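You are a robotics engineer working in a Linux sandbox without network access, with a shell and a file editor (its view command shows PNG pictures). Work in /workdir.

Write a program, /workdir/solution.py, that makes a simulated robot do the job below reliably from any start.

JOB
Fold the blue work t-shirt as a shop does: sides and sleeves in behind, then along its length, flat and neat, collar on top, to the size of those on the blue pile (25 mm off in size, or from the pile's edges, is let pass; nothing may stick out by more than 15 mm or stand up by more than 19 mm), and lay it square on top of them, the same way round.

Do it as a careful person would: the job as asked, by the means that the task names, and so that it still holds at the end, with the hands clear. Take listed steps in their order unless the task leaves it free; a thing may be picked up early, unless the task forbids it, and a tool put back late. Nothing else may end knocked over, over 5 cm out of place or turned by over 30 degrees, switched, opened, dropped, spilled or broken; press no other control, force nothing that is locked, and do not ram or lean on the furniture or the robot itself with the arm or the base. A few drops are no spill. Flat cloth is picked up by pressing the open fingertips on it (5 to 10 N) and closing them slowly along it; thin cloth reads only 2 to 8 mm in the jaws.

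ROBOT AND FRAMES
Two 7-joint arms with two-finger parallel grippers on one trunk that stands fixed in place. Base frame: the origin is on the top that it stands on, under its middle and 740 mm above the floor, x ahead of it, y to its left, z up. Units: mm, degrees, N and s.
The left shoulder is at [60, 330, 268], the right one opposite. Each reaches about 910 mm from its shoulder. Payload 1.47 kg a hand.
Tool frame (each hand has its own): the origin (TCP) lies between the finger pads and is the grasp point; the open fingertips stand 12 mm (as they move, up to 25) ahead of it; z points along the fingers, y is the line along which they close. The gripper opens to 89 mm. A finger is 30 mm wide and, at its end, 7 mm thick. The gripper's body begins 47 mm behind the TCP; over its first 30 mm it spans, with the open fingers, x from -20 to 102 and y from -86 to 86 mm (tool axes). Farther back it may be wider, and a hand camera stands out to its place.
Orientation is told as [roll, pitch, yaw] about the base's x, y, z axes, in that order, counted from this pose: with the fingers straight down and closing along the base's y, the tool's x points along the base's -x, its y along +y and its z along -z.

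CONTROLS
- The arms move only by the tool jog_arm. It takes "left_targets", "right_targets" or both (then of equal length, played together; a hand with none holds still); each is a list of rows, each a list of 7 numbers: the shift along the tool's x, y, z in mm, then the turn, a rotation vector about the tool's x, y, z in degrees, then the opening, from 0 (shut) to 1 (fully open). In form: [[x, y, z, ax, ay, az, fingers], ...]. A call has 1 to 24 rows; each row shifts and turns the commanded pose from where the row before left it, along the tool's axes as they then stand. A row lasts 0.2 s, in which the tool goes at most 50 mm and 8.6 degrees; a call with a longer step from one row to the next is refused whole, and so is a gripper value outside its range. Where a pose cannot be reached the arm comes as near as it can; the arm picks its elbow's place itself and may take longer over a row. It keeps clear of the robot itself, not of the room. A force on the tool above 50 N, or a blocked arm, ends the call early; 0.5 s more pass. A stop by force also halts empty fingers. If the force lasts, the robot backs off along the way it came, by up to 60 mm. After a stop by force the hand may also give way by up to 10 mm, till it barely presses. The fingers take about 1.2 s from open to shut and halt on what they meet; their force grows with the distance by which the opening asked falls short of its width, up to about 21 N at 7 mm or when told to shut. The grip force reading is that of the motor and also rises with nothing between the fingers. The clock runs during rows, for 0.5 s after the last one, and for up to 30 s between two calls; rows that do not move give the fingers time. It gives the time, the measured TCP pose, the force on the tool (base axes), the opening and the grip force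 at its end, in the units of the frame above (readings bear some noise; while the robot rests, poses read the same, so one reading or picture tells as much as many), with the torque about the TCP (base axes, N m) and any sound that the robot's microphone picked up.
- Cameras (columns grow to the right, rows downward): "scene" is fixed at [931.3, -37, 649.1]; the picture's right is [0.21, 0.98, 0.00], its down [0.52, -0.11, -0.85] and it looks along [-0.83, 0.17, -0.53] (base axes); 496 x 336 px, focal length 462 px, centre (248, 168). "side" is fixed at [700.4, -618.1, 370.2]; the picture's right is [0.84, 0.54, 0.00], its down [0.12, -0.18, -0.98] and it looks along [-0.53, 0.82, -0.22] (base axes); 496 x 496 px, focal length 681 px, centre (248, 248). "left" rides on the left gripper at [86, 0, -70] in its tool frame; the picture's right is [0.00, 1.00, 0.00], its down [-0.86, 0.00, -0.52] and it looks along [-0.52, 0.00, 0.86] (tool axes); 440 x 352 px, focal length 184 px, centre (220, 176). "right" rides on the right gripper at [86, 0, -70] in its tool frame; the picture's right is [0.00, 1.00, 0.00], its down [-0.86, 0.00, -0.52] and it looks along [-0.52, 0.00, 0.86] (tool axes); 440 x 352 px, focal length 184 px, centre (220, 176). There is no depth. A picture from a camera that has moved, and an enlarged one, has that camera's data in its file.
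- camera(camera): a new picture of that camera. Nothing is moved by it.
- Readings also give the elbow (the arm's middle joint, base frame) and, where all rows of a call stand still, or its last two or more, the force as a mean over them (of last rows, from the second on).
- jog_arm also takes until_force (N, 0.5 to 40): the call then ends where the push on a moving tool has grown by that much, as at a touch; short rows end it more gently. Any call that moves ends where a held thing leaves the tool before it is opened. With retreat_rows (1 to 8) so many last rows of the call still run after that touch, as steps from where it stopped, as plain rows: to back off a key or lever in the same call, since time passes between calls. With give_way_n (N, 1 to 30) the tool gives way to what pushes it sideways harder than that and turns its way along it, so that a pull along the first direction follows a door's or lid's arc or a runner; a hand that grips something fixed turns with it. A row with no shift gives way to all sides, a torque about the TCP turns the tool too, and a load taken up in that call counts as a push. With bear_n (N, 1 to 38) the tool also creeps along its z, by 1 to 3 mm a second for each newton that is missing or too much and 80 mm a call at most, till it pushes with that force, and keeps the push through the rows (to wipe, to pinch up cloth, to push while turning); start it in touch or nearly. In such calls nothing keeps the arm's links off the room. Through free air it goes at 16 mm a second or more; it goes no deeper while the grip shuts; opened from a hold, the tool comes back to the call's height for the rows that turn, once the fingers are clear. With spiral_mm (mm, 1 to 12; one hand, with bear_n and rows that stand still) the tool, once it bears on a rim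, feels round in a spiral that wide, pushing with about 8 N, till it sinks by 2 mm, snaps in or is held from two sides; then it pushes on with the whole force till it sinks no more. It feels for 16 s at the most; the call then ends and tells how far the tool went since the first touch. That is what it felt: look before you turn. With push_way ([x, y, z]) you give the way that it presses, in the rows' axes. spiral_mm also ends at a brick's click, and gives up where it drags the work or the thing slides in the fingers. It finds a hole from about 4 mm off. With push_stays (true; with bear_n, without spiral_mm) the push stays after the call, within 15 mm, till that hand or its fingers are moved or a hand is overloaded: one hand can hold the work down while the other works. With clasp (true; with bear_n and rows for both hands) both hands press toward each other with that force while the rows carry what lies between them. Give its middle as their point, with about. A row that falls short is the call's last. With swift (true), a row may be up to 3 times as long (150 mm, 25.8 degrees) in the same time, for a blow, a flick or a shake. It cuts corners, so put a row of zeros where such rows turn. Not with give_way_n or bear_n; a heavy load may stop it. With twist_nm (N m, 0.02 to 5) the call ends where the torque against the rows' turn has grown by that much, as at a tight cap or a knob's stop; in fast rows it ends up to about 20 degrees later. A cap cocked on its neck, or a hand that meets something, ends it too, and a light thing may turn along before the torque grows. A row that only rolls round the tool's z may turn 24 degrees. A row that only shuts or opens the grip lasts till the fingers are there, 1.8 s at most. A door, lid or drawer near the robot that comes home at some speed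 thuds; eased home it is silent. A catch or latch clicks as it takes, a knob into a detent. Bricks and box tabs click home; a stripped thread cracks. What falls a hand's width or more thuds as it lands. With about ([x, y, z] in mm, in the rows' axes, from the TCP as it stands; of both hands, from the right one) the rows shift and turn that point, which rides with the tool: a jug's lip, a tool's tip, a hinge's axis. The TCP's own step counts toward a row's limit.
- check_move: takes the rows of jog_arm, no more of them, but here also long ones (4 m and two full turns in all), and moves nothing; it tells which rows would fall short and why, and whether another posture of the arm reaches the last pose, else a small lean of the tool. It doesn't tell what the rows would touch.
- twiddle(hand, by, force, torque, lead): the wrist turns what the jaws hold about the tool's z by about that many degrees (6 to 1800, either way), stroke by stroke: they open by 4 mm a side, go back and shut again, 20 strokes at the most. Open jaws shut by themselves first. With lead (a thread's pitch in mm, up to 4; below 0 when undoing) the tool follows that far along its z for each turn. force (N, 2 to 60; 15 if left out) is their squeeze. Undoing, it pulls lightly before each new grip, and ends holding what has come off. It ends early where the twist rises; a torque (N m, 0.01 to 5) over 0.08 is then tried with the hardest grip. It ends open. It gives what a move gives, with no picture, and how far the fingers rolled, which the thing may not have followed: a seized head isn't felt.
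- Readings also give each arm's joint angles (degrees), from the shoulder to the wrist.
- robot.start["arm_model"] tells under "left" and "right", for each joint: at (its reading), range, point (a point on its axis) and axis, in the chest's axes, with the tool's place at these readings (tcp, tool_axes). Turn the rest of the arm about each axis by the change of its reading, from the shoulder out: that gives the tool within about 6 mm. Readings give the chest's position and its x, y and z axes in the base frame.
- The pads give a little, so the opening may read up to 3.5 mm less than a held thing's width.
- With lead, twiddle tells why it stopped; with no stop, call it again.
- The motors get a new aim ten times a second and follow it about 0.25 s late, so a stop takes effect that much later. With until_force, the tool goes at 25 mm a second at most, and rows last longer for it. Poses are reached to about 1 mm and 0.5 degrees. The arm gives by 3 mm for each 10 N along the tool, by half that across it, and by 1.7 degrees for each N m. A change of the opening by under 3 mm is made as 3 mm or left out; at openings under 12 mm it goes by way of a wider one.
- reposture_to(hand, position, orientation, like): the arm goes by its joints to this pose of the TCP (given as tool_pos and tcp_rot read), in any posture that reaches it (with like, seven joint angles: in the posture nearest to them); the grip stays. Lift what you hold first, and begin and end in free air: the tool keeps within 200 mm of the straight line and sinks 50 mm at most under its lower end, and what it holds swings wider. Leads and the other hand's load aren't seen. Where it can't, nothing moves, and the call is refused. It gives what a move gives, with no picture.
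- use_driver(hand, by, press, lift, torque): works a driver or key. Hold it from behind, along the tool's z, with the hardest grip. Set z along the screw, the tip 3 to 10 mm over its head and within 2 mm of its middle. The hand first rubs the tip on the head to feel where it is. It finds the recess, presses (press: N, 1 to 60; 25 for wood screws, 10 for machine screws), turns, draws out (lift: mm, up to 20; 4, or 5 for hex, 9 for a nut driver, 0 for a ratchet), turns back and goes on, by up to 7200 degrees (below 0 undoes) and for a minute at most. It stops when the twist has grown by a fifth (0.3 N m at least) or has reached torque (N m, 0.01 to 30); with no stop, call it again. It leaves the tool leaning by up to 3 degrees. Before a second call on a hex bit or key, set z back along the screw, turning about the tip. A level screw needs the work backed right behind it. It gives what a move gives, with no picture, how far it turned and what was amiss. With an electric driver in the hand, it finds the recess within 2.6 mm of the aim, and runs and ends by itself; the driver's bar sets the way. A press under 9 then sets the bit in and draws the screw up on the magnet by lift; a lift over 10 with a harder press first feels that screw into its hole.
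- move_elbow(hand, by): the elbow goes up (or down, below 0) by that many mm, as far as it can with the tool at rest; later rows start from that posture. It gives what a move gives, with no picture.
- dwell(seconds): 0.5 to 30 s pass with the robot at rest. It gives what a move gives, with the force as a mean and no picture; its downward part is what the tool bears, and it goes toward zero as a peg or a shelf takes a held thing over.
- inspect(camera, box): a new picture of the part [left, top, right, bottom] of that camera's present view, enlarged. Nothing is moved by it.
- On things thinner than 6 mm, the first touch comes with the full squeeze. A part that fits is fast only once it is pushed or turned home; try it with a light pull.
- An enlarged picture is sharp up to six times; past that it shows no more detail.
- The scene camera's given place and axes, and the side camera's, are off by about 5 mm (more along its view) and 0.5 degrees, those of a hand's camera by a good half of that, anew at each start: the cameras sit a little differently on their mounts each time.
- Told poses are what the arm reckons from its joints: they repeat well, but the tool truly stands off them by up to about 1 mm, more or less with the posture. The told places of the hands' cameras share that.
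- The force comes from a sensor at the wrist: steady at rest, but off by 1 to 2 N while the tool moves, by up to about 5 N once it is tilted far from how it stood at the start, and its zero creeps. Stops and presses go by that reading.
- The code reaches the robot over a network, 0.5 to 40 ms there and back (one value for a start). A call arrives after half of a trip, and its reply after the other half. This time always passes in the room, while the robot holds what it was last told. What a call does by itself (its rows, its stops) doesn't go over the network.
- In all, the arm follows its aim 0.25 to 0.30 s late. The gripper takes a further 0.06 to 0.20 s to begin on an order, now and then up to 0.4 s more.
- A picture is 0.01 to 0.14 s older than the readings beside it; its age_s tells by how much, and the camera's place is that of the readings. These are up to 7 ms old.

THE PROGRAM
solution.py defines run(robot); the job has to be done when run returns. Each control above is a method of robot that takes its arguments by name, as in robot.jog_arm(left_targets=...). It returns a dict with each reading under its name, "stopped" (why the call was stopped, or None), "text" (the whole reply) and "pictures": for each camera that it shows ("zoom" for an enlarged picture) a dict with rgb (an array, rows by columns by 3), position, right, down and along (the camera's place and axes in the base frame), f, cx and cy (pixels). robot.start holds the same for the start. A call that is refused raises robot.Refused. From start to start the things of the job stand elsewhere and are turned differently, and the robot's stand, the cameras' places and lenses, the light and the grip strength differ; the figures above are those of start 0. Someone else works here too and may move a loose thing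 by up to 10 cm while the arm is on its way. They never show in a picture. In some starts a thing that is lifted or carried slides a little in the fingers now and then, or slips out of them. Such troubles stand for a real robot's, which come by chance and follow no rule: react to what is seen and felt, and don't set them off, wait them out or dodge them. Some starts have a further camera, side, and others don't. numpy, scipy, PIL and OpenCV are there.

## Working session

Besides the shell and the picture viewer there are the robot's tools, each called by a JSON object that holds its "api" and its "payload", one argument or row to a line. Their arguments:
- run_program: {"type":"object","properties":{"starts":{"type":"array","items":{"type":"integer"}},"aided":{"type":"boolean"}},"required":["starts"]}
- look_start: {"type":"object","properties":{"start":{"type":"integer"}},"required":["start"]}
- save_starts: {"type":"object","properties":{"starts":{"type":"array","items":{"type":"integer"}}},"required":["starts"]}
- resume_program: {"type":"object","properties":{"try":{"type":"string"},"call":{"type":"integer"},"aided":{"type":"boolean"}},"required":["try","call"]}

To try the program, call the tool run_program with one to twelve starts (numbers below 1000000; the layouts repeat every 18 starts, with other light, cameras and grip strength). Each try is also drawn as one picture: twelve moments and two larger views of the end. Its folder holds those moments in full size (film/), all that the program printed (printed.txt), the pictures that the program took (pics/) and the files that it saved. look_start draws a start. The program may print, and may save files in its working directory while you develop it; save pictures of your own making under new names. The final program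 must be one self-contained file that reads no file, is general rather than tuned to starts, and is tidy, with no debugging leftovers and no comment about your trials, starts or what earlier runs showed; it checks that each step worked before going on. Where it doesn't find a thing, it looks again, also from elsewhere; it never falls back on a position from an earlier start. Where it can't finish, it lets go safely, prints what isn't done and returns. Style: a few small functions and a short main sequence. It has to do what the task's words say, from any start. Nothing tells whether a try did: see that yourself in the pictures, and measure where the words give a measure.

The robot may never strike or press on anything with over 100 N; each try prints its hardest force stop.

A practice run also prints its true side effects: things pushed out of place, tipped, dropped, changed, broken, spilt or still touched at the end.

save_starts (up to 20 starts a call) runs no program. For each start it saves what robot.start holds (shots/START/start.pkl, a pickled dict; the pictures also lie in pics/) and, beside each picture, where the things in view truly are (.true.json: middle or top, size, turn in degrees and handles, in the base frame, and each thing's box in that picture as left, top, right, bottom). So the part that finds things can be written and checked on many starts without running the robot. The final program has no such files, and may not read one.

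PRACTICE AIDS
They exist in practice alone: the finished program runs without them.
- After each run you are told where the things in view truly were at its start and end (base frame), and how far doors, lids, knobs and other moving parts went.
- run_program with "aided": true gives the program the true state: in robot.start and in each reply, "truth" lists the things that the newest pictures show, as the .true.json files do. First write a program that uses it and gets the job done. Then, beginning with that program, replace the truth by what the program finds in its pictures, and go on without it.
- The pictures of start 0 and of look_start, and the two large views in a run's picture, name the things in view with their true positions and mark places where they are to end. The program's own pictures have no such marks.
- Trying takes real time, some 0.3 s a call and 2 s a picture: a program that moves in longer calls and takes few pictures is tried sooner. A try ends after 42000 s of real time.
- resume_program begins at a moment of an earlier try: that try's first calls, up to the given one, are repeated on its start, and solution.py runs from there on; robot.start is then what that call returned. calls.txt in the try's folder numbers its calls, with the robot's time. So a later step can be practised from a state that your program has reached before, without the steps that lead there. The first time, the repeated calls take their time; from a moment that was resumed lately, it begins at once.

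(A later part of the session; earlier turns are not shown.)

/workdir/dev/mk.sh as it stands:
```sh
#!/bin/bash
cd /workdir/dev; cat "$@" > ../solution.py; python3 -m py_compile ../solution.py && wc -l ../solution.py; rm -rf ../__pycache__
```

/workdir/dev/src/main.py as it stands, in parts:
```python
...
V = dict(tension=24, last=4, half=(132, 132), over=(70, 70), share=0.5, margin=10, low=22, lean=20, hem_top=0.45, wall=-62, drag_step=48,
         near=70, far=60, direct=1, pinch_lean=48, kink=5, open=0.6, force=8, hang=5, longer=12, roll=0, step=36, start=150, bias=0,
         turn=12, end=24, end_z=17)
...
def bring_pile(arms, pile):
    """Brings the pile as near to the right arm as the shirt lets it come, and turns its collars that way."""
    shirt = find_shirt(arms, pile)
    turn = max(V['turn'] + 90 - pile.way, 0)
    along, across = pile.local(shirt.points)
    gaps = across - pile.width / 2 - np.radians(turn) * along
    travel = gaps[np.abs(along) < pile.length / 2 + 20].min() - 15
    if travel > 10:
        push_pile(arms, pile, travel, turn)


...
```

```bash
cd /workdir/dev; sed -n 318,342p src/main.py; cat hm.py; cat lc.py; cat st.py; cat corners.py; cat v.py; ls ../runs | tail -30
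```

```text
        mask = largest(is_blue(colours) & ~pile.covers(PLACES, 8))
        if mask.sum() > 15000:
            return Shape(mask, *find_print(colours, mask))
    raise Trouble('the shirt is not in view')


def heap_corners(heap):
    """Where to pinch the sleeve, farthest from the heap's point, and the hem corner beside it; and the heap's way."""
    hull = cv2.convexHull(heap.points.astype(np.float32))[:, 0]
    chords = np.linalg.norm(hull[:, None] - hull, axis=2)
    ends = hull[list(np.unravel_index(chords.argmax(), chords.shape))]
    sleeve, point = sorted(ends, key=lambda end: np.linalg.norm(end - heap.points.mean(0)))
    way = heading(point - sleeve)
    beside = heap.points[(heap.points - sleeve) @ unit(way - 90) > 70]
    if not (480 < chords.max() < 620 and abs(way) < 50 and len(beside)):
        raise Trouble('no sleeve and hem corner lie free')
    hem = beside[np.argmax(beside @ unit(way - 135))]

    def inside(corner, radius):
        return heap.points[np.linalg.norm(heap.points - corner, axis=1) < radius].mean(0)
    return inside(sleeve, 60) + 6 * unit(way + 90), inside(hem, 42) + 3 * unit(way + 90), way


# ---------------------------------------------------------------- handling cloth

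"""hm.py run starts... : stereo height maps of the finished package"""
from v import *
import re
from scipy import ndimage
def truthpile(r):
    L=[l for l in open(r+'/log.txt') if 'pile[' in l]; m=re.search(r'pile\[(-?\d+), (-?\d+), 29\]/(-?\d+)',L[-1]); return tuple(map(int,m.groups()))
def heightmap(Z,pile,res=1.0,half=(190,220),zs=np.arange(-4,115,1.5),win=9):
    views=[dict(p,rgb=p['rgb'].astype(np.float32).mean(-1)) for p in Z]
    cost=[]
    for z in zs:
        ims=[pileview(p,pile,z,res,half,False) for p in views]; ok=[i>3 for i in ims]
        hs=[]
        for i in ims:
            h=cv2.GaussianBlur(i,(0,0),0.8)-cv2.GaussianBlur(i,(0,0),4); hs.append(h/np.sqrt(cv2.GaussianBlur(h*h,(0,0),4)+0.3))
        num=0;den=0
        for a in range(len(ims)):
            for b in range(a):
                w=cv2.erode((ok[a]&ok[b]).astype(np.uint8),np.ones((13,13))).astype(np.float32)
                num=num+hs[a]*hs[b]*w; den=den+w
        cost.append(cv2.GaussianBlur(num/np.maximum(den,1),(0,0),win/2.5))
    C=np.array(cost)
    # semi-global smoothing
    def sgm(C,axis):
        C=np.moveaxis(C,axis,1); out=np.zeros_like(C)
        for rng in (range(C.shape[1]),range(C.shape[1]-1,-1,-1)):
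            prev=None
            for i in rng:
                c=C[:,i]
                if prev is not None:
                    m=prev.max(0); nb=np.maximum(np.vstack([prev[1:],prev[-1:]]),np.vstack([prev[:1],prev[:-1]]))
                    c=c+np.maximum(np.maximum(prev,nb-0.25),m-4)-m
                out[:,i]+=c; prev=c
        return np.moveaxis(out,1,axis)
    S=sgm(C,1)+sgm(C,2)
    H=ndimage.median_filter(zs[S.argmax(0)],7)
    cols=[]
    u,v,rot=pile; a=np.radians(rot)
    X,Y=np.meshgrid(np.arange(-half[0],half[0],res),np.arange(half[1],-half[1],-res))
    U=u+X*np.cos(a)-Y*np.sin(a); V=v+X*np.sin(a)+Y*np.cos(a)
    P=np.stack([(U-V)*S2,(U+V)*S2,H],-1); best=np.full(H.shape,1e9); col=np.zeros(H.shape+(3,),np.uint8)
    for p in Z:
        uv=np.nan_to_num(project(p,P),nan=-99).astype(np.float32)-.5
        im=cv2.remap(p['rgb'],uv[...,0],uv[...,1],cv2.INTER_CUBIC); d=np.linalg.norm(P-p['position'],axis=-1)+1e4*(cv2.erode(im.sum(-1).astype(np.float32),np.ones((5,5)))<12)
        k=d<best; col[k]=im[k]; best[k]=d[k]
    return H,col,X,Y
def nofingers(p):
    im=p['rgb'].copy(); f=cv2.GaussianBlur(im.astype(np.float32),(0,0),1.5); h=im.shape[0]
    blue=(f[...,2]-f[...,0])>.16*(f[...,2]+f[...,0]+40)
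    m=~blue&(f.max(-1)<95); m[:int(h*.66)]=0
    m=ndimage.binary_dilation(ndimage.binary_opening(m,iterations=3),iterations=12); im=np.maximum(im,1); im[m]=0
    return dict(p,rgb=im,mask=m)
def job(a):
    name,S=a; Z=[nofingers(p) for p in S['Z']]; base=S['base']; pile=(*S['centre'],S['rot'])
    H,col,X,Y=heightmap(Z,pile,1.25,zs=np.arange(-4,base+70,1.5))
    f=col.astype(float); blue=(f[...,2]-f[...,0])>.16*(f[...,2]+f[...,0]+40); blue=ndimage.binary_fill_holes(ndimage.binary_opening(blue,iterations=2))
    m=blue&(H>base+4); core=ndimage.binary_erosion(m,iterations=8)
    c=cv2.applyColorMap(np.clip((H-base)/50*255,0,255).astype(np.uint8),cv2.COLORMAP_TURBO)[...,::-1].copy(); c[~blue]=0
    col=np.clip(col*1.3,0,255).astype(np.uint8); w=S['work']
    q=lambda x,y:(int((x+190)/1.25),int((220-y)/1.25))
    for im in (c,col): cv2.rectangle(im,q(-143,186),q(143,-186),(255,255,255),1)
    K=''
    if w:
        for k in w['own_corners']+[w['neck']]:
            d=UV(k[:2])-S['centre']; a=np.radians(S['rot']); x,y=d@(np.cos(a),np.sin(a)),d@(-np.sin(a),np.cos(a)); cv2.circle(col,q(x,y),3,(255,60,60),-1); K+=f" ({x:.0f},{y:.0f},{k[2]-base:.0f})"
    return col,c,f"{name} {S['tag']} top {w['top_z']-base if w else 0:.0f} med {np.median(H[core])-base:.0f} p99 {np.percentile(H[core],99)-base:.0f}",K
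if __name__=='__main__':
    from multiprocessing import Pool
    J=[]
    for run in sys.argv[1].split(','):
        for r in sorted(glob.glob(f'/workdir/runs/{int(run):03d}_*/stereo.pkl'),key=lambda r:int(r.split('start')[-1].split('/')[0])):
            s=r.split('start')[-1].split('/')[0]
            J+=[(f'{run}/{s}',S) for S in pickle.load(open(r,'rb')) if all((a==s or a==S['tag']) for a in sys.argv[2:3]) or s in sys.argv[2:]]
    cv2.setNumThreads(1)
    R=Pool(2).map(job,J); ims=[];names=[]
    for a,b,n,K in R: ims+=[a,b]; names+=['',n]; print(n,K)
    sheet(ims,6 if len(J)>2 else 4,304,names=names,asp=352/304,gain=1)
"""lc.py run tag [starts]: compact log of a stage"""
import sys,glob,re
run,tag=int(sys.argv[1]),sys.argv[2]; S=sys.argv[3:] or sorted(r.split('start')[-1] for r in glob.glob(f'/workdir/runs/{run:03d}_*'))
for s in S:
    print('--',s); on=False; last=None
    for l in open(f'/workdir/runs/{run:03d}_start{s}/log.txt'):
        m=re.match(r'(\d+) (\w*) t',l)
        if m:
            on=any(m.group(2).startswith(t) for t in tag.split(','))
            if on:
                x=re.findall(r'\|. (\[.*?\]) F(\[.*?\]) w([\d.]+) q\[.*?\]',l); rest=l[l.rfind(']')+1:].strip()
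                if 'pinch' in sys.argv[0] or True:
                    print(m.group(1),*[f"{a.replace(' ','')} Fz{eval(b)[2]} w{c}" for a,b,c in x],rest[:90])
        elif on and 'pic' in l:
            t=re.search(r'\[\[.*\]\] top [\d.]+',l); t=t.group(0).replace(' ','') if t else None
            if t and t!=last and 'side' not in l: print('    ',t)
            last=t
        elif on: print('  ',l.strip()[:100])
"""st.py run k starts... : k-th survey (0 heap, 1 after A, ...) of each start"""
from v import *
def surveys(run,s):
    P=pics(f'/workdir/runs/{run:03d}_start{s}'); out=[]
    for a,b in zip(P,P[1:]):
        if 'left' in a['name'] and 'right' in b['name'] and a['position'][2]>400 and b['position'][2]>400: out.append((a,b))
    return out
def topv(pair,u=(-200,760),v=(-400,220),res=1.5,z=6):
    U,V=np.meshgrid(np.arange(u[0],u[1],res),np.arange(v[1],v[0],-res)); P=np.stack([(U-V)*S2,(U+V)*S2,np.full(U.shape,z)],-1)
    ims=[]
    for p in pair:
        uv=np.nan_to_num(project(p,P),nan=-99).astype(np.float32)-.5
        ims.append(cv2.remap(p['rgb'][:208],uv[...,0],uv[...,1],cv2.INTER_CUBIC))
    im=np.where(U[...,None]>310,ims[0],ims[1])
    return grid_uv(np.ascontiguousarray(im),u,v,res,200)
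if __name__=='__main__':
    run,k=int(sys.argv[1]),int(sys.argv[2]); S=list(map(int,sys.argv[3:])) or sorted(int(r.split('start')[-1]) for r in glob.glob(f'/workdir/runs/{run:03d}_*'))
    ims=[]
    for s in S:
        sv=surveys(run,s); ims.append(topv(sv[k]) if k<len(sv) else np.zeros((10,10,3),np.uint8))
    sheet(ims,3,640,names=list(map(str,S)),asp=620/960,gain=1.25)
import sys,glob,re,ast,numpy as np
for run in sys.argv[1:]:
  for r in sorted(glob.glob(f'/workdir/runs/{int(run):03d}_*'),key=lambda r:int(r.split('start')[-1])):
    try: L=[l for l in open(r+'/log.txt') if 'pile[' in l and ' top ' in l]
    except: continue
    if not L: continue
    l=L[-1]; m=re.search(r'pile\[(-?\d+), (-?\d+), 29\]/(-?\d+)',l)
    if not m: continue
    u,v,rot=map(int,m.groups()); C=np.array(ast.literal_eval(l[l.index('[['):l.index(']]')+2]),float)
    a=np.radians(rot); d=C[:,:2]-(u,v); X=d@(np.cos(a),np.sin(a)); Y=d@(-np.sin(a),np.cos(a))
    if abs(X[4])<100: print(r.split('/')[-1].ljust(12),*[f"({x:4.0f},{y:4.0f},{z:3.0f})" for x,y,z in zip(X,Y,C[:,2])],l.split(' top ')[1].split()[0])
import sys,glob,json,os; sys.path.insert(0,'/workdir/dev')
from lib import *
def runs(): return sorted(glob.glob('/workdir/runs/*'),key=lambda s:int(s.split('/')[-1].split('_')[0]))
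def last(): return runs()[-1]
def rd(n): return [r for r in runs() if int(r.split('/')[-1].split('_')[0])==int(n)][0]
def load(f):
    d={k:(np.array(v) if isinstance(v,list) else v) for k,v in json.load(open(f[:-4]+'.json')).items()}
    d['rgb']=np.array(Image.open(f).convert('RGB')); d['name']=os.path.basename(f)[:-4]; return d
def pics(run,first=1):
    return [load(f) for f in sorted(glob.glob(run+'/pics/*.png')) if int(os.path.basename(f)[:3])>=first]
def sheet(ims,n=3,w=520,out='/workdir/dev/o.png',gain=1.25,names=None,asp=0.8):
    h=int(w*asp); T=[]
    for i,im in enumerate(ims):
        s=min(w/im.shape[1],h/im.shape[0]); t=np.zeros((h,w,3),np.uint8)
        r=cv2.resize(im,(int(im.shape[1]*s),int(im.shape[0]*s)),interpolation=cv2.INTER_AREA if s<1 else cv2.INTER_CUBIC); t[:r.shape[0],:r.shape[1]]=np.clip(r*float(gain),0,255)
        cv2.putText(t,names[i] if names else str(i),(4,16),0,0.5,(255,255,0),1); T.append(t)
    while len(T)%n: T.append(np.zeros_like(T[0]))
    Image.fromarray(np.vstack([np.hstack(T[i:i+n]) for i in range(0,len(T),n)])).save(out)
if __name__=='__main__':
    n=int(sys.argv[1]) if len(sys.argv)>1 else 3; w=int(sys.argv[2]) if len(sys.argv)>2 else 440
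    p=pics(rd(sys.argv[3]) if len(sys.argv)>3 else last())
    sheet([q['rgb'] for q in p],n,w,names=[q['name'] for q in p])
def finger_mask(shape,opening=0.3):
    m=np.ones(shape[:2],np.uint8)
    m[312:]=0
    return m
def comp(ps,u=(-180,760),v=(-420,200),res=2,z=2):
    U,V=np.meshgrid(np.arange(u[0],u[1],res),np.arange(v[1],v[0],-res)); P=np.stack([(U-V)*S2,(U+V)*S2,np.full(U.shape,z)],-1)
    out=np.zeros(U.shape+(3,),np.uint8); best=np.full(U.shape,-1e9)
    for p in ps:
        uv=np.nan_to_num(project(p,P),nan=-99).astype(np.float32)-.5
        im=cv2.remap(p['rgb'],uv[...,0],uv[...,1],cv2.INTER_CUBIC); f=im.astype(float)
        ok=(uv[...,0]>0)&(uv[...,0]<p['rgb'].shape[1]-1)&(uv[...,1]>0)&(uv[...,1]<p['rgb'].shape[0]*.88)
        blue=(f[...,2]-f[...,0])/(f.sum(-1)+30)>.1
        sc=np.where(ok,-np.linalg.norm(P-p['position'],axis=-1)-600*((uv[...,1]>200)&(np.abs(uv[...,0]-220)<150)&~blue),-1e8)
        k=sc>best; out[k]=im[k]; best[k]=sc[k]
    return out
def stage(run,S,pick,n=3,w=600,u=(-180,760),v=(-420,200),z=2,gain=1.2):
    ims=[]
    for s in S:
        P=pics(f'/workdir/runs/{run:03d}_start{s}'); L=[p for p in P if 'left' in p['name']]; R=[p for p in P if 'right' in p['name']]
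        res=(u[1]-u[0])/w
        try: ims.append(grid_uv(comp(pick(L,R,P),u,v,res,z),u,v,res,200))
        except IndexError: ims.append(np.zeros((10,10,3),np.uint8))
    sheet(ims,n,w,names=[str(s) for s in S],asp=(v[1]-v[0])/(u[1]-u[0]),gain=gain)
PILES={0:(699,-64,0),1:(771,-83,9),2:(785,-115,2),3:(797,-101,2),4:(713,-97,3),5:(784,-33,-9),6:(794,-86,18),7:(785,-112,-6),8:(783,-107,-1),9:(801,-135,5),10:(776,-104,-9),11:(769,-88,-6),12:(784,-108,-12),13:(794,-46,-2),14:(776,-94,2),15:(776,-54,1),16:(690,-65,16),17:(769,-37,0)}
def pileview(p,s,z,res=.8,half=(220,250),box=True):
    u,v,rot=PILES[s%18] if np.isscalar(s) else s; a=np.radians(rot)
    X,Y=np.meshgrid(np.arange(-half[0],half[0],res),np.arange(half[1],-half[1],-res))
    U=u+X*np.cos(a)-Y*np.sin(a); V=v+X*np.sin(a)+Y*np.cos(a)
    uv=np.nan_to_num(project(p,np.stack([(U-V)*S2,(U+V)*S2,np.full(U.shape,z)],-1)),nan=-99).astype(np.float32)-.5
    im=cv2.remap(p['rgb'],uv[...,0],uv[...,1],cv2.INTER_CUBIC)
    if box:
        c=lambda x,y:(int((x+half[0])/res),int((half[1]-y)/res))
        cv2.rectangle(im,c(-143,186),c(143,-186),(255,255,0),1); cv2.rectangle(im,c(-168,211),c(168,-211),(255,80,80),1); cv2.rectangle(im,c(-118,161),c(118,-161),(255,80,80),1)
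    return im
017_start4
017_start5
017_start6
017_start7
017_start9
018_start0
018_start1
018_start11
018_start14
018_start15
018_start16
018_start2
018_start3
018_start4
018_start7
018_start8
018_start9
019_start9
020_start180
020_start181
020_start182
020_start183
020_start184
020_start186
020_start187
020_start188
020_start189
020_start190
020_start191
020_start193
```

```bash
cd /workdir/dev; cat fake2.py; cat lib.py
```

```text
"""fake robot with drawn pictures"""
from fake import *
from v import PILES,cv2
import fake
def U(d): return np.array([np.cos(np.radians(d)),np.sin(np.radians(d))])
def put(poly,o,w): return np.array([o+a*U(w)+b*U(w+90) for a,b in poly])
HEAP=[(0,0),(45,88),(110,95),(105,130),(150,140),(175,185),(400,75),(545,10),(535,-20),(300,-105),(155,-125),(118,-112),(140,-75)]
def shirt(l,r):
    def half(h): return [(-485,232),(-105,232),(-100,300),(20,350),(145,138),(170,90),(187,80),(165,30)] if h is None else [(-485,h),(145,h+8),(170,90),(187,80),(165,30)]
    return half(l)+[(a,-b) for a,b in half(r)[::-1]]
PILE=[(-175,137),(125,137),(150,110),(175,75),(160,0),(175,-75),(150,-110),(125,-137),(-175,-137)]
TEXT=[(-8,-80),(8,-80),(8,80),(-8,80)]
class Fake(fake.Fake):
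    put=staticmethod(put); shirt=staticmethod(shirt); TEXT=TEXT
    def __init__(s,n,verbose=True,pile=None):
        super().__init__(n,verbose); u,v,r=pile or PILES.get(n,(780,-40,0)); s.pile=[np.array([u,v],float),r+90]
        t=[x for x in s.start['truth'] if 'work' in x['name']][0]
        ref=np.array([[306,-102],[327,81],[339,0],[133,-120],[102,93],[444,310]],float); cur=np.array([c[:2] for c in t['own_corners']]+[t['neck'][:2],t['corners'][0][:2]])
        A=ref-ref.mean(0); Bm=cur-cur.mean(0); th=np.arctan2((A[:,0]*Bm[:,1]-A[:,1]*Bm[:,0]).sum(),(A*Bm).sum()); M=np.array([[np.cos(th),-np.sin(th)],[np.sin(th),np.cos(th)]])
        s.cloth=put(HEAP,UV(M@([146,-130]-ref.mean(0))+cur.mean(0)),np.degrees(th)+10.5); s.text=None; s.rel=None
    def jog_arm(s,**kw):
        if s.g['right']==0 and kw.get('right_targets') and kw['right_targets'][0][6]>0:
            s.rel={h:UV((lambda p,R:p+25*R[:,2])(*s.k[h].fk(s.q[h])[:2])) for h in s.k}
        return super().jog_arm(**kw)
    def before(s,name,*a): pass
    def after(s,name,*a):
        if name=='spread': s.w=8; s.o=s.rel['right']+468*U(8)-225*U(98); s.cloth=put(shirt(None,None),s.o,s.w); s.text=put(TEXT,s.o,s.w)
        elif name=='fold_wall_side': s.w=5; s.o=s.rel['right']+465*U(5)-97*U(95); s.cloth=put(shirt(100,None),s.o,s.w); s.text=put(TEXT,s.o,s.w)
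        elif name=='fold_front_side': s.o=s.o-68*U(95); s.cloth=put(shirt(134,134),s.o,s.w); s.text=put(TEXT,s.o,s.w)
        elif name=='push_pile':
            al=np.clip(14400*np.radians(a[2])/a[1],-100,100); t=np.degrees(al*a[1]/14400); s.pile=[s.pile[0]+a[1]*U(s.pile[1]+90+t/2),s.pile[1]+t]
        elif name=='lay_on_pile': s.cloth=None; s.text=None
    def camera(s,camera):
        from lib import project,W
        r=super().camera(camera); p=r['pictures'][camera]
        if camera in s.k:
            U_,V_=np.meshgrid(np.arange(440)+.5,np.arange(352)+.5)
            from lib import backproject
            im=np.full((352,440,3),150,np.uint8)
            for poly,z,col in ((s.cloth,5,(70,110,170)),(s.text,5,(230,230,230)),(put(PILE,*s.pile),36,(70,110,170))):
                if poly is None: continue
                m=np.zeros((1000,1600),np.uint8); cv2.fillPoly(m,[np.int32(poly+[400,500])],1)
                P=UV(backproject(p,np.dstack([U_,V_]),z)); k=cv2.remap(m,np.float32(P[...,0]+400),np.float32(P[...,1]+500),cv2.INTER_NEAREST)>0
                im[k&((P[...,1]>-362))]=col
            p['rgb']=im
        return r
if __name__=='__main__':
    for n in map(int,sys.argv[2:]):
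        G={}; exec(open('/workdir/solution.py').read(),G)
        f=Fake(n,int(sys.argv[1])); print('start',n)
        try: G['run'](f)
        except Exception as e:
            import traceback; traceback.print_exc()
        print(round(f.t),f.worst)
import numpy as np, cv2, pickle
from scipy.spatial.transform import Rotation as Rot
from PIL import Image
DOWN=np.diag([-1.,1.,-1.])
HANDS=('left','right')
def ori(roll=0,pitch=0,yaw=0):
    return Rot.from_euler('xyz',[roll,pitch,yaw],degrees=True).as_matrix()@DOWN
def rpy(R):
    return Rot.from_matrix(R@DOWN).as_euler('xyz',degrees=True)
class Arms:
    def __init__(s,robot):
        s.r=robot; s.last=robot.start; s.grip={h:min(1,robot.start[h+'_gripper_width']/88.9) for h in HANDS}
        s.n=0
    def pose(s,h):
        return np.array(s.last[h+'_tool_pos'],float), ori(*s.last[h+'_tcp_rot'])
    def take(s,rep):
        s.n+=1
        if 'left_tool_pos' in rep: s.last=rep
        if rep.get('stopped'): print('STOP',rep['stopped'])
        return rep
    def path(s,left=None,right=None,step=45,turn=8,**kw):
        """left/right: lists of (p,R,grip) of equal length"""
        ways={h:w for h,w in (('left',left),('right',right)) if w}
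        cur={h:(*s.pose(h),s.grip[h]) for h in ways}
        rows={h:[] for h in ways}
        for i in range(len(next(iter(ways.values())))):
            n=1; seg={}
            for h,w in ways.items():
                p0,R0,g0=cur[h]; p,R,g=w[i]
                p=p0 if p is None else np.array(p,float); R=R0 if R is None else R; g=g0 if g is None else g
                rv=Rot.from_matrix(R0.T@R).as_rotvec(degrees=True)
                n=max(n,int(np.ceil(np.linalg.norm(p-p0)/step)),int(np.ceil(np.linalg.norm(rv)/turn)))
                seg[h]=(p0,R0,g0,p,R,g,rv)
            for h,(p0,R0,g0,p,R,g,rv) in seg.items():
                for k in range(n):
                    Rk=R0@Rot.from_rotvec(rv*k/n,degrees=True).as_matrix()
                    rows[h].append([*(Rk.T@(p-p0)/n),*(rv/n),g0+(g-g0)*(k+1)/n])
                cur[h]=(p,R,g)
        N=len(next(iter(rows.values())))
        for a in range(0,N,24):
            rep=s.take(s.r.jog_arm(**{h+'_targets':[[float(x) for x in r] for r in rows[h][a:a+24]] for h in rows},**kw))
            for h in rows: s.grip[h]=rows[h][a:a+24][-1][6]
            if rep.get('stopped'): break
        return rep
    def go(s,left=None,right=None,**kw):
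        return s.path([left] if left else None,[right] if right else None,**kw)
    def pic(s,cam):
        rep=s.take(s.r.camera(camera=cam)); return rep['pictures'][cam]
    def show(s,tag=''):
        l=s.last
        print(tag,'n',s.n,'t',l['time'],*[f"\n   {h}: {l[h+'_tool_pos']} {l[h+'_tcp_rot']} F{l[h+'_wrist_force']} w{l[h+'_gripper_width']} g{l[h+'_grasp_force']} q{l[h+'_joint angles']}" for h in HANDS])
def project(pic,P):
    d=np.asarray(P,float)-pic['position']
    z=d@pic['along']
    z=np.where(z<1,np.nan,z)
    return np.stack([pic['cx']+pic['f']*(d@pic['right'])/z,pic['cy']+pic['f']*(d@pic['down'])/z],-1)
def backproject(pic,uv,z=0):
    uv=np.asarray(uv,float)
    d=pic['along']+((uv[...,:1]-pic['cx'])*pic['right']+(uv[...,1:]-pic['cy'])*pic['down'])/pic['f']
    return pic['position']+d*((z-pic['position'][2])/d[...,2:])
def ortho(pic,z=0,x=(-500,1000),y=(-600,1100),res=2):
    """rows: x decreasing (ahead is up), cols: y decreasing (left is left)"""
    X,Y=np.meshgrid(np.arange(x[1],x[0],-res),np.arange(y[1],y[0],-res),indexing='ij')
    uv=np.nan_to_num(project(pic,np.stack([X,Y,np.full(X.shape,z)],-1)),nan=-99).astype(np.float32)-0.5
    return cv2.remap(pic['rgb'],uv[...,0],uv[...,1],cv2.INTER_CUBIC)
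def grid(im,x=(-500,1000),y=(-600,1100),res=2,step=100):
    im=im.copy()
    for v in range(int(np.ceil(x[0]/step))*step,x[1],step):
        r=int((x[1]-v)/res); im[r:r+1,::4]=(255,255,0); cv2.putText(im,str(v),(2,r-2),0,0.4,(255,255,0),1)
    for v in range(int(np.ceil(y[0]/step))*step,y[1],step):
        c=int((y[1]-v)/res); im[::4,c:c+1]=(255,255,0); cv2.putText(im,str(v),(c+2,12),0,0.4,(255,255,0),1)
    return im
class Kin:
    def __init__(s,start,h):
        m=start['arm_model'][h]; c=np.array(start['chest position'])
        s.q0=np.array(m['at']); s.lim=np.array(m['range']); s.pt=np.array(m['point'])+c; s.ax=np.array(m['axis']); s.ax/=np.linalg.norm(s.ax,axis=1)[:,None]
        s.tcp=np.array(m['tcp'])+c; s.R=np.array(m['tool_axes']).T
    def fk(s,q):
        R=np.eye(3); t=np.zeros(3); P=[];A=[]
        for i in range(7):
            P.append(R@s.pt[i]+t); A.append(R@s.ax[i])
            Ri=cv2.Rodrigues(s.ax[i]*np.radians(q[i]-s.q0[i]))[0]
            t=R@(s.pt[i]-Ri@s.pt[i])+t; R=R@Ri
        return R@s.tcp+t,R@s.R,np.array(P),np.array(A)
    def ik(s,p,R,q,it=60,margin=4):
        q=np.array(q,float)
        for k in range(it):
            pc,Rc,P,A=s.fk(q)
            e=np.r_[(p-pc)/250,cv2.Rodrigues(R@Rc.T)[0].ravel()]
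            if np.linalg.norm(e)<2e-3: return q,True
            J=np.vstack([np.cross(A,pc-P).T/250,A.T])
            free=np.ones(7)
            for _ in range(2):
                Jw=J*free
                d=np.degrees(Jw.T@np.linalg.solve(Jw@Jw.T+2e-3*np.eye(6),e))
                free=free*~(((q+d<s.lim[:,0]+margin)&(d<0))|((q+d>s.lim[:,1]-margin)&(d>0)))
            d*=min(1,20/max(1e-9,np.abs(d).max()))
            q=np.clip(q+d,s.lim[:,0]+margin,s.lim[:,1]-margin)
        return q,False
SH={'left':np.array([60.,330,268]),'right':np.array([60.,-330,268])}
def azim(h,p): d=np.array(p)-SH[h]; return np.degrees(np.arctan2(d[1],d[0]))
def aim(az,tilt=0,spin=0):
    return ori(0,tilt,az+180)@Rot.from_euler('z',spin,degrees=True).as_matrix()
def repost(a,h,p,R,like=None):
    k=Kin(a.r.start,h)
    if like is None:
        az=azim(h,p); like=[az*(-1 if h=='left' else 1),0,0,90,0,90,0]
    q,ok=k.ik(np.array(p,float),R,like,200)
    rep=a.take(a.r.reposture_to(hand=h,position=[float(x) for x in p],orientation=[float(x) for x in rpy(R)],like=[float(x) for x in q]))
    return rep
def zoom(a,cam,box):
    return a.take(a.r.inspect(camera=cam,box=[int(b) for b in box]))['pictures']['zoom']
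def truth(a):
    for t in a.last.get('truth',[]) or []:
        if 'work' in t['name']: return t
def rows(a,h,rs,**kw):
    rep=a.take(a.r.jog_arm(**{h+'_targets':[[float(x) for x in r] for r in rs]},**kw)); a.grip[h]=rs[-1][6]; return rep
def pinch(a,h,xy,R,op=0.5,z=45,f=7,verbose=False):
    a.go(**{h:([xy[0],xy[1],110],R,op)})
    a.go(**{h:([xy[0],xy[1],z],R,op)})
    rows(a,h,[[0,0,0,0,0,0,op]]*6,bear_n=f)
    if verbose: a.show('pressed'); print(a.last['text'][-600:])
    rows(a,h,[[0,0,0,0,0,0,g] for g in np.linspace(op,0,11)[1:]]+[[0,0,0,0,0,0,0]]*2,bear_n=f)
    if verbose: a.show('closed'); print(a.last['text'][-600:])
def lookat(pos,target,up=(0,0,1)):
    """tool pose whose camera is at pos and looks at target, with picture-up = up"""
    al=np.array(target,float)-pos; al/=np.linalg.norm(al)
    r=np.cross(al,up); r/=np.linalg.norm(r); d=np.cross(al,r)
    C=np.array([[0,1,0],[-0.857,0,-0.516],[-0.516,0,0.857]]).T
    R=np.array([r,d,al]).T@C.T
    R=Rot.from_matrix(R).as_matrix()
    return np.array(pos)-R@[86,0,-70],R
S2=2**-0.5
def W(u,v,z=0): return np.array([(u-v)*S2,(u+v)*S2,z])
def UV(p): p=np.asarray(p,float); return np.stack([(p[...,0]+p[...,1])*S2,(p[...,1]-p[...,0])*S2],-1)
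def hold(az,lean_az=0,lean=0):
    """fingers down, tool x toward azimuth az; then fingers leaned toward lean_az"""
    t=np.radians(lean_az)
    return Rot.from_rotvec(np.array([np.sin(t),-np.cos(t),0])*lean,degrees=True).as_matrix()@ori(0,0,az+180)
def heapmap(t):
    ref=np.array([[306,-102],[327,81],[339,0],[133,-120],[102,93],[444,310]],float)
    cur=np.array([c[:2] for c in t['own_corners']]+[t['neck'][:2],t['corners'][0][:2]])
    A=ref-ref.mean(0); B=cur-cur.mean(0)
    th=np.arctan2((A[:,0]*B[:,1]-A[:,1]*B[:,0]).sum(),(A*B).sum())
    M=np.array([[np.cos(th),-np.sin(th)],[np.sin(th),np.cos(th)]])
    return (lambda p:M@(np.array(p,float)-ref.mean(0))+cur.mean(0)),np.degrees(th)
def pinch(a,h,xy,R,op=0.42,z=33,f=7,above=100):
    a.path(**{h:[([xy[0],xy[1],above],R,op),([xy[0],xy[1],z],R,op)]})
    rows(a,h,[[0,0,0,0,0,0,op]]+[[0,0,0,0,0,0,g] for g in np.linspace(op,0,7)[1:]],bear_n=f)
    print('pinch',h,a.last['time'],a.last[h+'_tool_pos'],a.last[h+'_gripper_width'],a.last[h+'_wrist_force'])
def tr(a,tag=''):
    t=truth(a)
    if t: print(tag,'T uv',[[*np.round(UV(c)).astype(int).tolist(),int(c[2])] for c in t['own_corners']+[t['neck']]],'top',t['top_z'],'open',t['lies_open'])
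def brief(a,tag=''):
    l=a.last
    print(tag,'t',l['time'],*[f"| {h[0]} {np.round(UV(l[h+'_tool_pos'])).astype(int).tolist()} z{l[h+'_tool_pos'][2]:.0f} F{l[h+'_wrist_force']} w{l[h+'_gripper_width']}" for h in HANDS],*[k for k in l if 'reach' in k])
def ortho_uv(pic,z=0,u=(-200,1000),v=(-450,450),res=2):
    U,V=np.meshgrid(np.arange(u[0],u[1],res),np.arange(v[1],v[0],-res))
    uv=np.nan_to_num(project(pic,np.stack([(U-V)*S2,(U+V)*S2,np.full(U.shape,z)],-1)),nan=-99).astype(np.float32)-0.5
    return cv2.remap(pic['rgb'],uv[...,0],uv[...,1],cv2.INTER_CUBIC)
def grid_uv(im,u=(-200,1000),v=(-450,450),res=2,step=100):
    im=im.copy()
    for t in range(int(np.ceil(v[0]/step))*step,v[1],step):
        r=int((v[1]-t)/res); im[r:r+1,::4]=(255,255,0); cv2.putText(im,str(t),(2,r-2),0,0.4,(255,255,0),1)
    for t in range(int(np.ceil(u[0]/step))*step,u[1],step):
        c=int((t-u[0])/res); im[::4,c:c+1]=(255,255,0); cv2.putText(im,str(t),(c+2,12),0,0.4,(255,255,0),1)
    return im
def chk(a,h,way):
    p0,R0=a.pose(h); rs=[]
    for p,R,g in way:
        rs.append([float(x) for x in (*(R0.T@(p-p0)),*Rot.from_matrix(R0.T@R).as_rotvec(degrees=True),g)]); p0,R0=p,R
    return a.r.check_move(**{h+'_targets':rs})
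def pinch(a,h,xy,R,op=0.40,z=31,f=7,above=100,n=3):
    a.path(**{h:[([xy[0],xy[1],above],R,op),([xy[0],xy[1],z],R,op)]}); t=a.last['time']
    rows(a,h,[[0,0,0,0,0,0,op]]+[[0,0,0,0,0,0,g] for g in np.linspace(op,0,n+1)[1:]],bear_n=f)
    print('pinch',h,round(a.last['time']-t,1),'s z',a.last[h+'_tool_pos'][2],'w',a.last[h+'_gripper_width'])
def work(rep): return [x for x in rep['truth'] if 'work' in x['name']][0]
```

```bash
cd /workdir/dev; python3 - <<'E'
s=open('src/main.py').read()
s=s.replace("""    turn = max(V['turn'] + 90 - pile.way, 0)
    along""","""    turn = V['turn'] + 90 - pile.way
    along""")
open('src/main.py','w').write(s)
E
cat > src/var.py <<'E'
SNAP=['lay_on_pile']
VAR={1:dict(over=(50,50),near=55,far=45),2:dict(over=(90,90),near=95,far=85),3:dict(tension=10,direct=0),4:dict(tension=36,near=95,far=85),
     6:dict(hem_top=1.0),7:dict(low=12,hang=15),8:dict(drag_step=25,hang=-5),9:dict(near=55,far=45),14:dict(over=(90,90),share=.4,direct=0,near=95,far=85),
     15:dict(hem_top=.1,start=175)}
E
./mk.sh src/main.py src/wrap.py src/var.py; python3 fake2.py 0 0 1 2 3 4 6 7 8 9 12 14 15 2>&1 | tail -70
```

```text
722 ../solution.py
start 0
over [ -1. -10.  -3.  -3.] (None, 0)
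171 {'wall': (76, 'elb', 'spread'), 'back': (-43, 'up', 'fold_wall_side'), 'self': (23, 'r wri-sho', 'fold_front_side'), 'pole': (32, 'r body', 'spread'), 'lim': (2, 'r J4', 'fold_wall_side'), 'short': (0, 'left', 'stereo'), 'arms': (13, 'Lsho-Rf2', 'lay_on_pile')}
start 1
over [  0. -10.  -3.  -3.] (None, 0)
169 {'wall': (76, 'elb', 'spread'), 'back': (-40, 'up', 'fold_wall_side'), 'arms': (8, 'Lsho-Rf2', 'lay_on_pile'), 'self': (24, 'r wri-sho', 'fold_front_side'), 'pole': (32, 'r body', 'spread'), 'lim': (2, 'r J4', 'fold_wall_side'), 'short': (0, 'left', 'push_pile')}
start 2
over [  0. -10.  -4.  -3.] (None, 0)
170 {'wall': (74, 'up', 'spread'), 'back': (-46, 'up', 'fold_wall_side'), 'arms': (11, 'Lw2-Rcam', 'lay_on_pile'), 'self': (21, 'r wri-sho', 'fold_front_side'), 'pole': (32, 'r body', 'spread'), 'lim': (1, 'r J4', 'fold_wall_side'), 'short': (-154, 'right', 'lay_on_pile')}
start 3
over [-2. -9. -3. -3.] (None, 0)
173 {'wall': (56, 'up', 'spread'), 'back': (-43, 'up', 'fold_wall_side'), 'arms': (41, 'Lfing-Rcam', 'spread'), 'self': (23, 'r wri-sho', 'fold_front_side'), 'pole': (32, 'r body', 'spread'), 'lim': (2, 'r J4', 'fold_wall_side'), 'short': (0, 'left', 'push_pile')}
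start 4
over [  2. -11.  -4.  -3.] (None, 0)
170 {'wall': (61, 'up', 'spread'), 'back': (-43, 'up', 'fold_wall_side'), 'arms': (28, 'Lsho-Rf2', 'lay_on_pile'), 'self': (23, 'r wri-sho', 'fold_front_side'), 'pole': (26, 'l wri', 'spread'), 'lim': (2, 'r J4', 'fold_wall_side'), 'short': (-18, 'right', 'lay_on_pile')}
start 6
over [ -2. -10.  -3.  -3.] (None, 0)
171 {'wall': (61, 'up', 'spread'), 'back': (-48, 'up', 'fold_wall_side'), 'arms': (14, 'Lsho-Rf2', 'lay_on_pile'), 'self': (23, 'r wri-sho', 'fold_front_side'), 'pole': (32, 'r body', 'spread'), 'lim': (2, 'r J4', 'fold_wall_side'), 'short': (0, 'left', 'push_pile')}
start 7
over [ -1. -10.  -4.  -3.] (None, 0)
170 {'wall': (67, 'up', 'spread'), 'back': (-43, 'up', 'fold_wall_side'), 'arms': (16, 'Lsho-Rf2', 'lay_on_pile'), 'self': (20, 'r wri-sho', 'fold_front_side'), 'pole': (32, 'r body', 'spread'), 'lim': (2, 'r J4', 'fold_front_side'), 'short': (0, 'left', 'push_pile')}
start 8
over [ -1. -10.  -3.  -3.] (None, 0)
173 {'wall': (66, 'up', 'spread'), 'back': (-43, 'up', 'fold_wall_side'), 'arms': (13, 'Lsho-Rf2', 'lay_on_pile'), 'self': (23, 'r wri-sho', 'fold_front_side'), 'pole': (32, 'r body', 'spread'), 'lim': (2, 'r J4', 'fold_wall_side'), 'short': (0, 'left', 'push_pile')}
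start 9
over [  1. -11.  -4.  -3.] (None, 0)
170 {'wall': (74, 'elb', 'stereo'), 'back': (-43, 'up', 'fold_wall_side'), 'self': (23, 'r wri-sho', 'fold_front_side'), 'pole': (32, 'r body', 'spread'), 'lim': (2, 'r J4', 'fold_wall_side'), 'short': (0, 'left', 'push_pile'), 'arms': (7, 'Lsho-Rf2', 'lay_on_pile')}
start 12
over [ -2. -10.  -3.  -3.] (None, 0)
180 {'wall': (61, 'up', 'spread'), 'back': (-43, 'up', 'fold_wall_side'), 'arms': (15, 'Lsho-Rf2', 'lay_on_pile'), 'self': (23, 'r wri-sho', 'fold_front_side'), 'pole': (32, 'r body', 'spread'), 'lim': (2, 'r J4', 'fold_wall_side'), 'short': (0, 'left', 'push_pile')}
start 14
over [  2. -10.  -3.  -3.] (None, 0)
172 {'wall': (76, 'elb', 'spread'), 'back': (-46, 'up', 'fold_wall_side'), 'arms': (0, 'Lhand-Rcam', 'lay_on_pile'), 'self': (26, 'r wri-sho', 'fold_front_side'), 'pole': (32, 'r body', 'spread'), 'lim': (2, 'r J4', 'fold_wall_side'), 'short': (-11, 'right', 'lay_on_pile')}
start 15
over [ -0. -10.  -3.  -2.] (None, 0)
170 {'wall': (73, 'up', 'spread'), 'back': (-37, 'up', 'fold_wall_side'), 'arms': (14, 'Lsho-Rf2', 'lay_on_pile'), 'self': (23, 'r wri-sho', 'fold_front_side'), 'pole': (32, 'r body', 'spread'), 'lim': (2, 'r J4', 'fold_wall_side'), 'short': (0, 'left', 'push_pile')}
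```

```bash
cd /workdir/dev; sed -i 's/near=95,far=85/near=82,far=78/g' src/var.py; ./mk.sh src/main.py src/wrap.py src/var.py; python3 fake2.py 0 2 4 14 2>&1 | tail -70; python3 fake2.py 1 2 2>&1 | grep -n -i -B1 -A6 'DRAPE' | cut -c1-250
```

```text
722 ../solution.py
start 2
over [  0. -10.  -4.  -3.] (None, 0)
169 {'wall': (74, 'up', 'spread'), 'back': (-46, 'up', 'fold_wall_side'), 'arms': (21, 'Lsho-Rf2', 'lay_on_pile'), 'self': (21, 'r wri-sho', 'fold_front_side'), 'pole': (32, 'r body', 'spread'), 'lim': (1, 'r J4', 'fold_wall_side'), 'short': (0, 'left', 'push_pile')}
start 4
over [  2. -11.  -4.  -3.] (None, 0)
170 {'wall': (61, 'up', 'spread'), 'back': (-43, 'up', 'fold_wall_side'), 'arms': (20, 'Lsho-Rf2', 'lay_on_pile'), 'self': (23, 'r wri-sho', 'fold_front_side'), 'pole': (26, 'l wri', 'spread'), 'lim': (2, 'r J4', 'fold_wall_side'), 'short': (0, 'left', 'stereo')}
start 14
over [  2. -10.  -3.  -3.] (None, 0)
172 {'wall': (76, 'elb', 'spread'), 'back': (-46, 'up', 'fold_wall_side'), 'arms': (20, 'Lhand-Rcam', 'lay_on_pile'), 'self': (26, 'r wri-sho', 'fold_front_side'), 'pole': (32, 'r body', 'spread'), 'lim': (2, 'r J4', 'fold_wall_side'), 'short': (0, 'left', 'push_pile')}
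8-   # PILE [ 728.6 -122.8] 12.0 275 351
9:   # DRAPE span 118 [(62, -7), (56, -7), (48, -14), (48, -10), (50, -4), (54, -3)]
10-over [  0. -10.  -4.  -3.] (None, 0)
11-   # PUSH [-56. -10.]
12-169 {'wall': (74, 'up', 'spread'), 'back': (-46, 'up', 'fold_wall_side'), 'arms': (21, 'Lsho-Rf2', 'lay_on_pile'), 'self': (21, 'r wri-sho', 'fold_front_side'), 'pole': (32, 'r body', 'spread'), 'lim': (1, 'r J4', 'fold_wall_side'), 'short': (0, '
```

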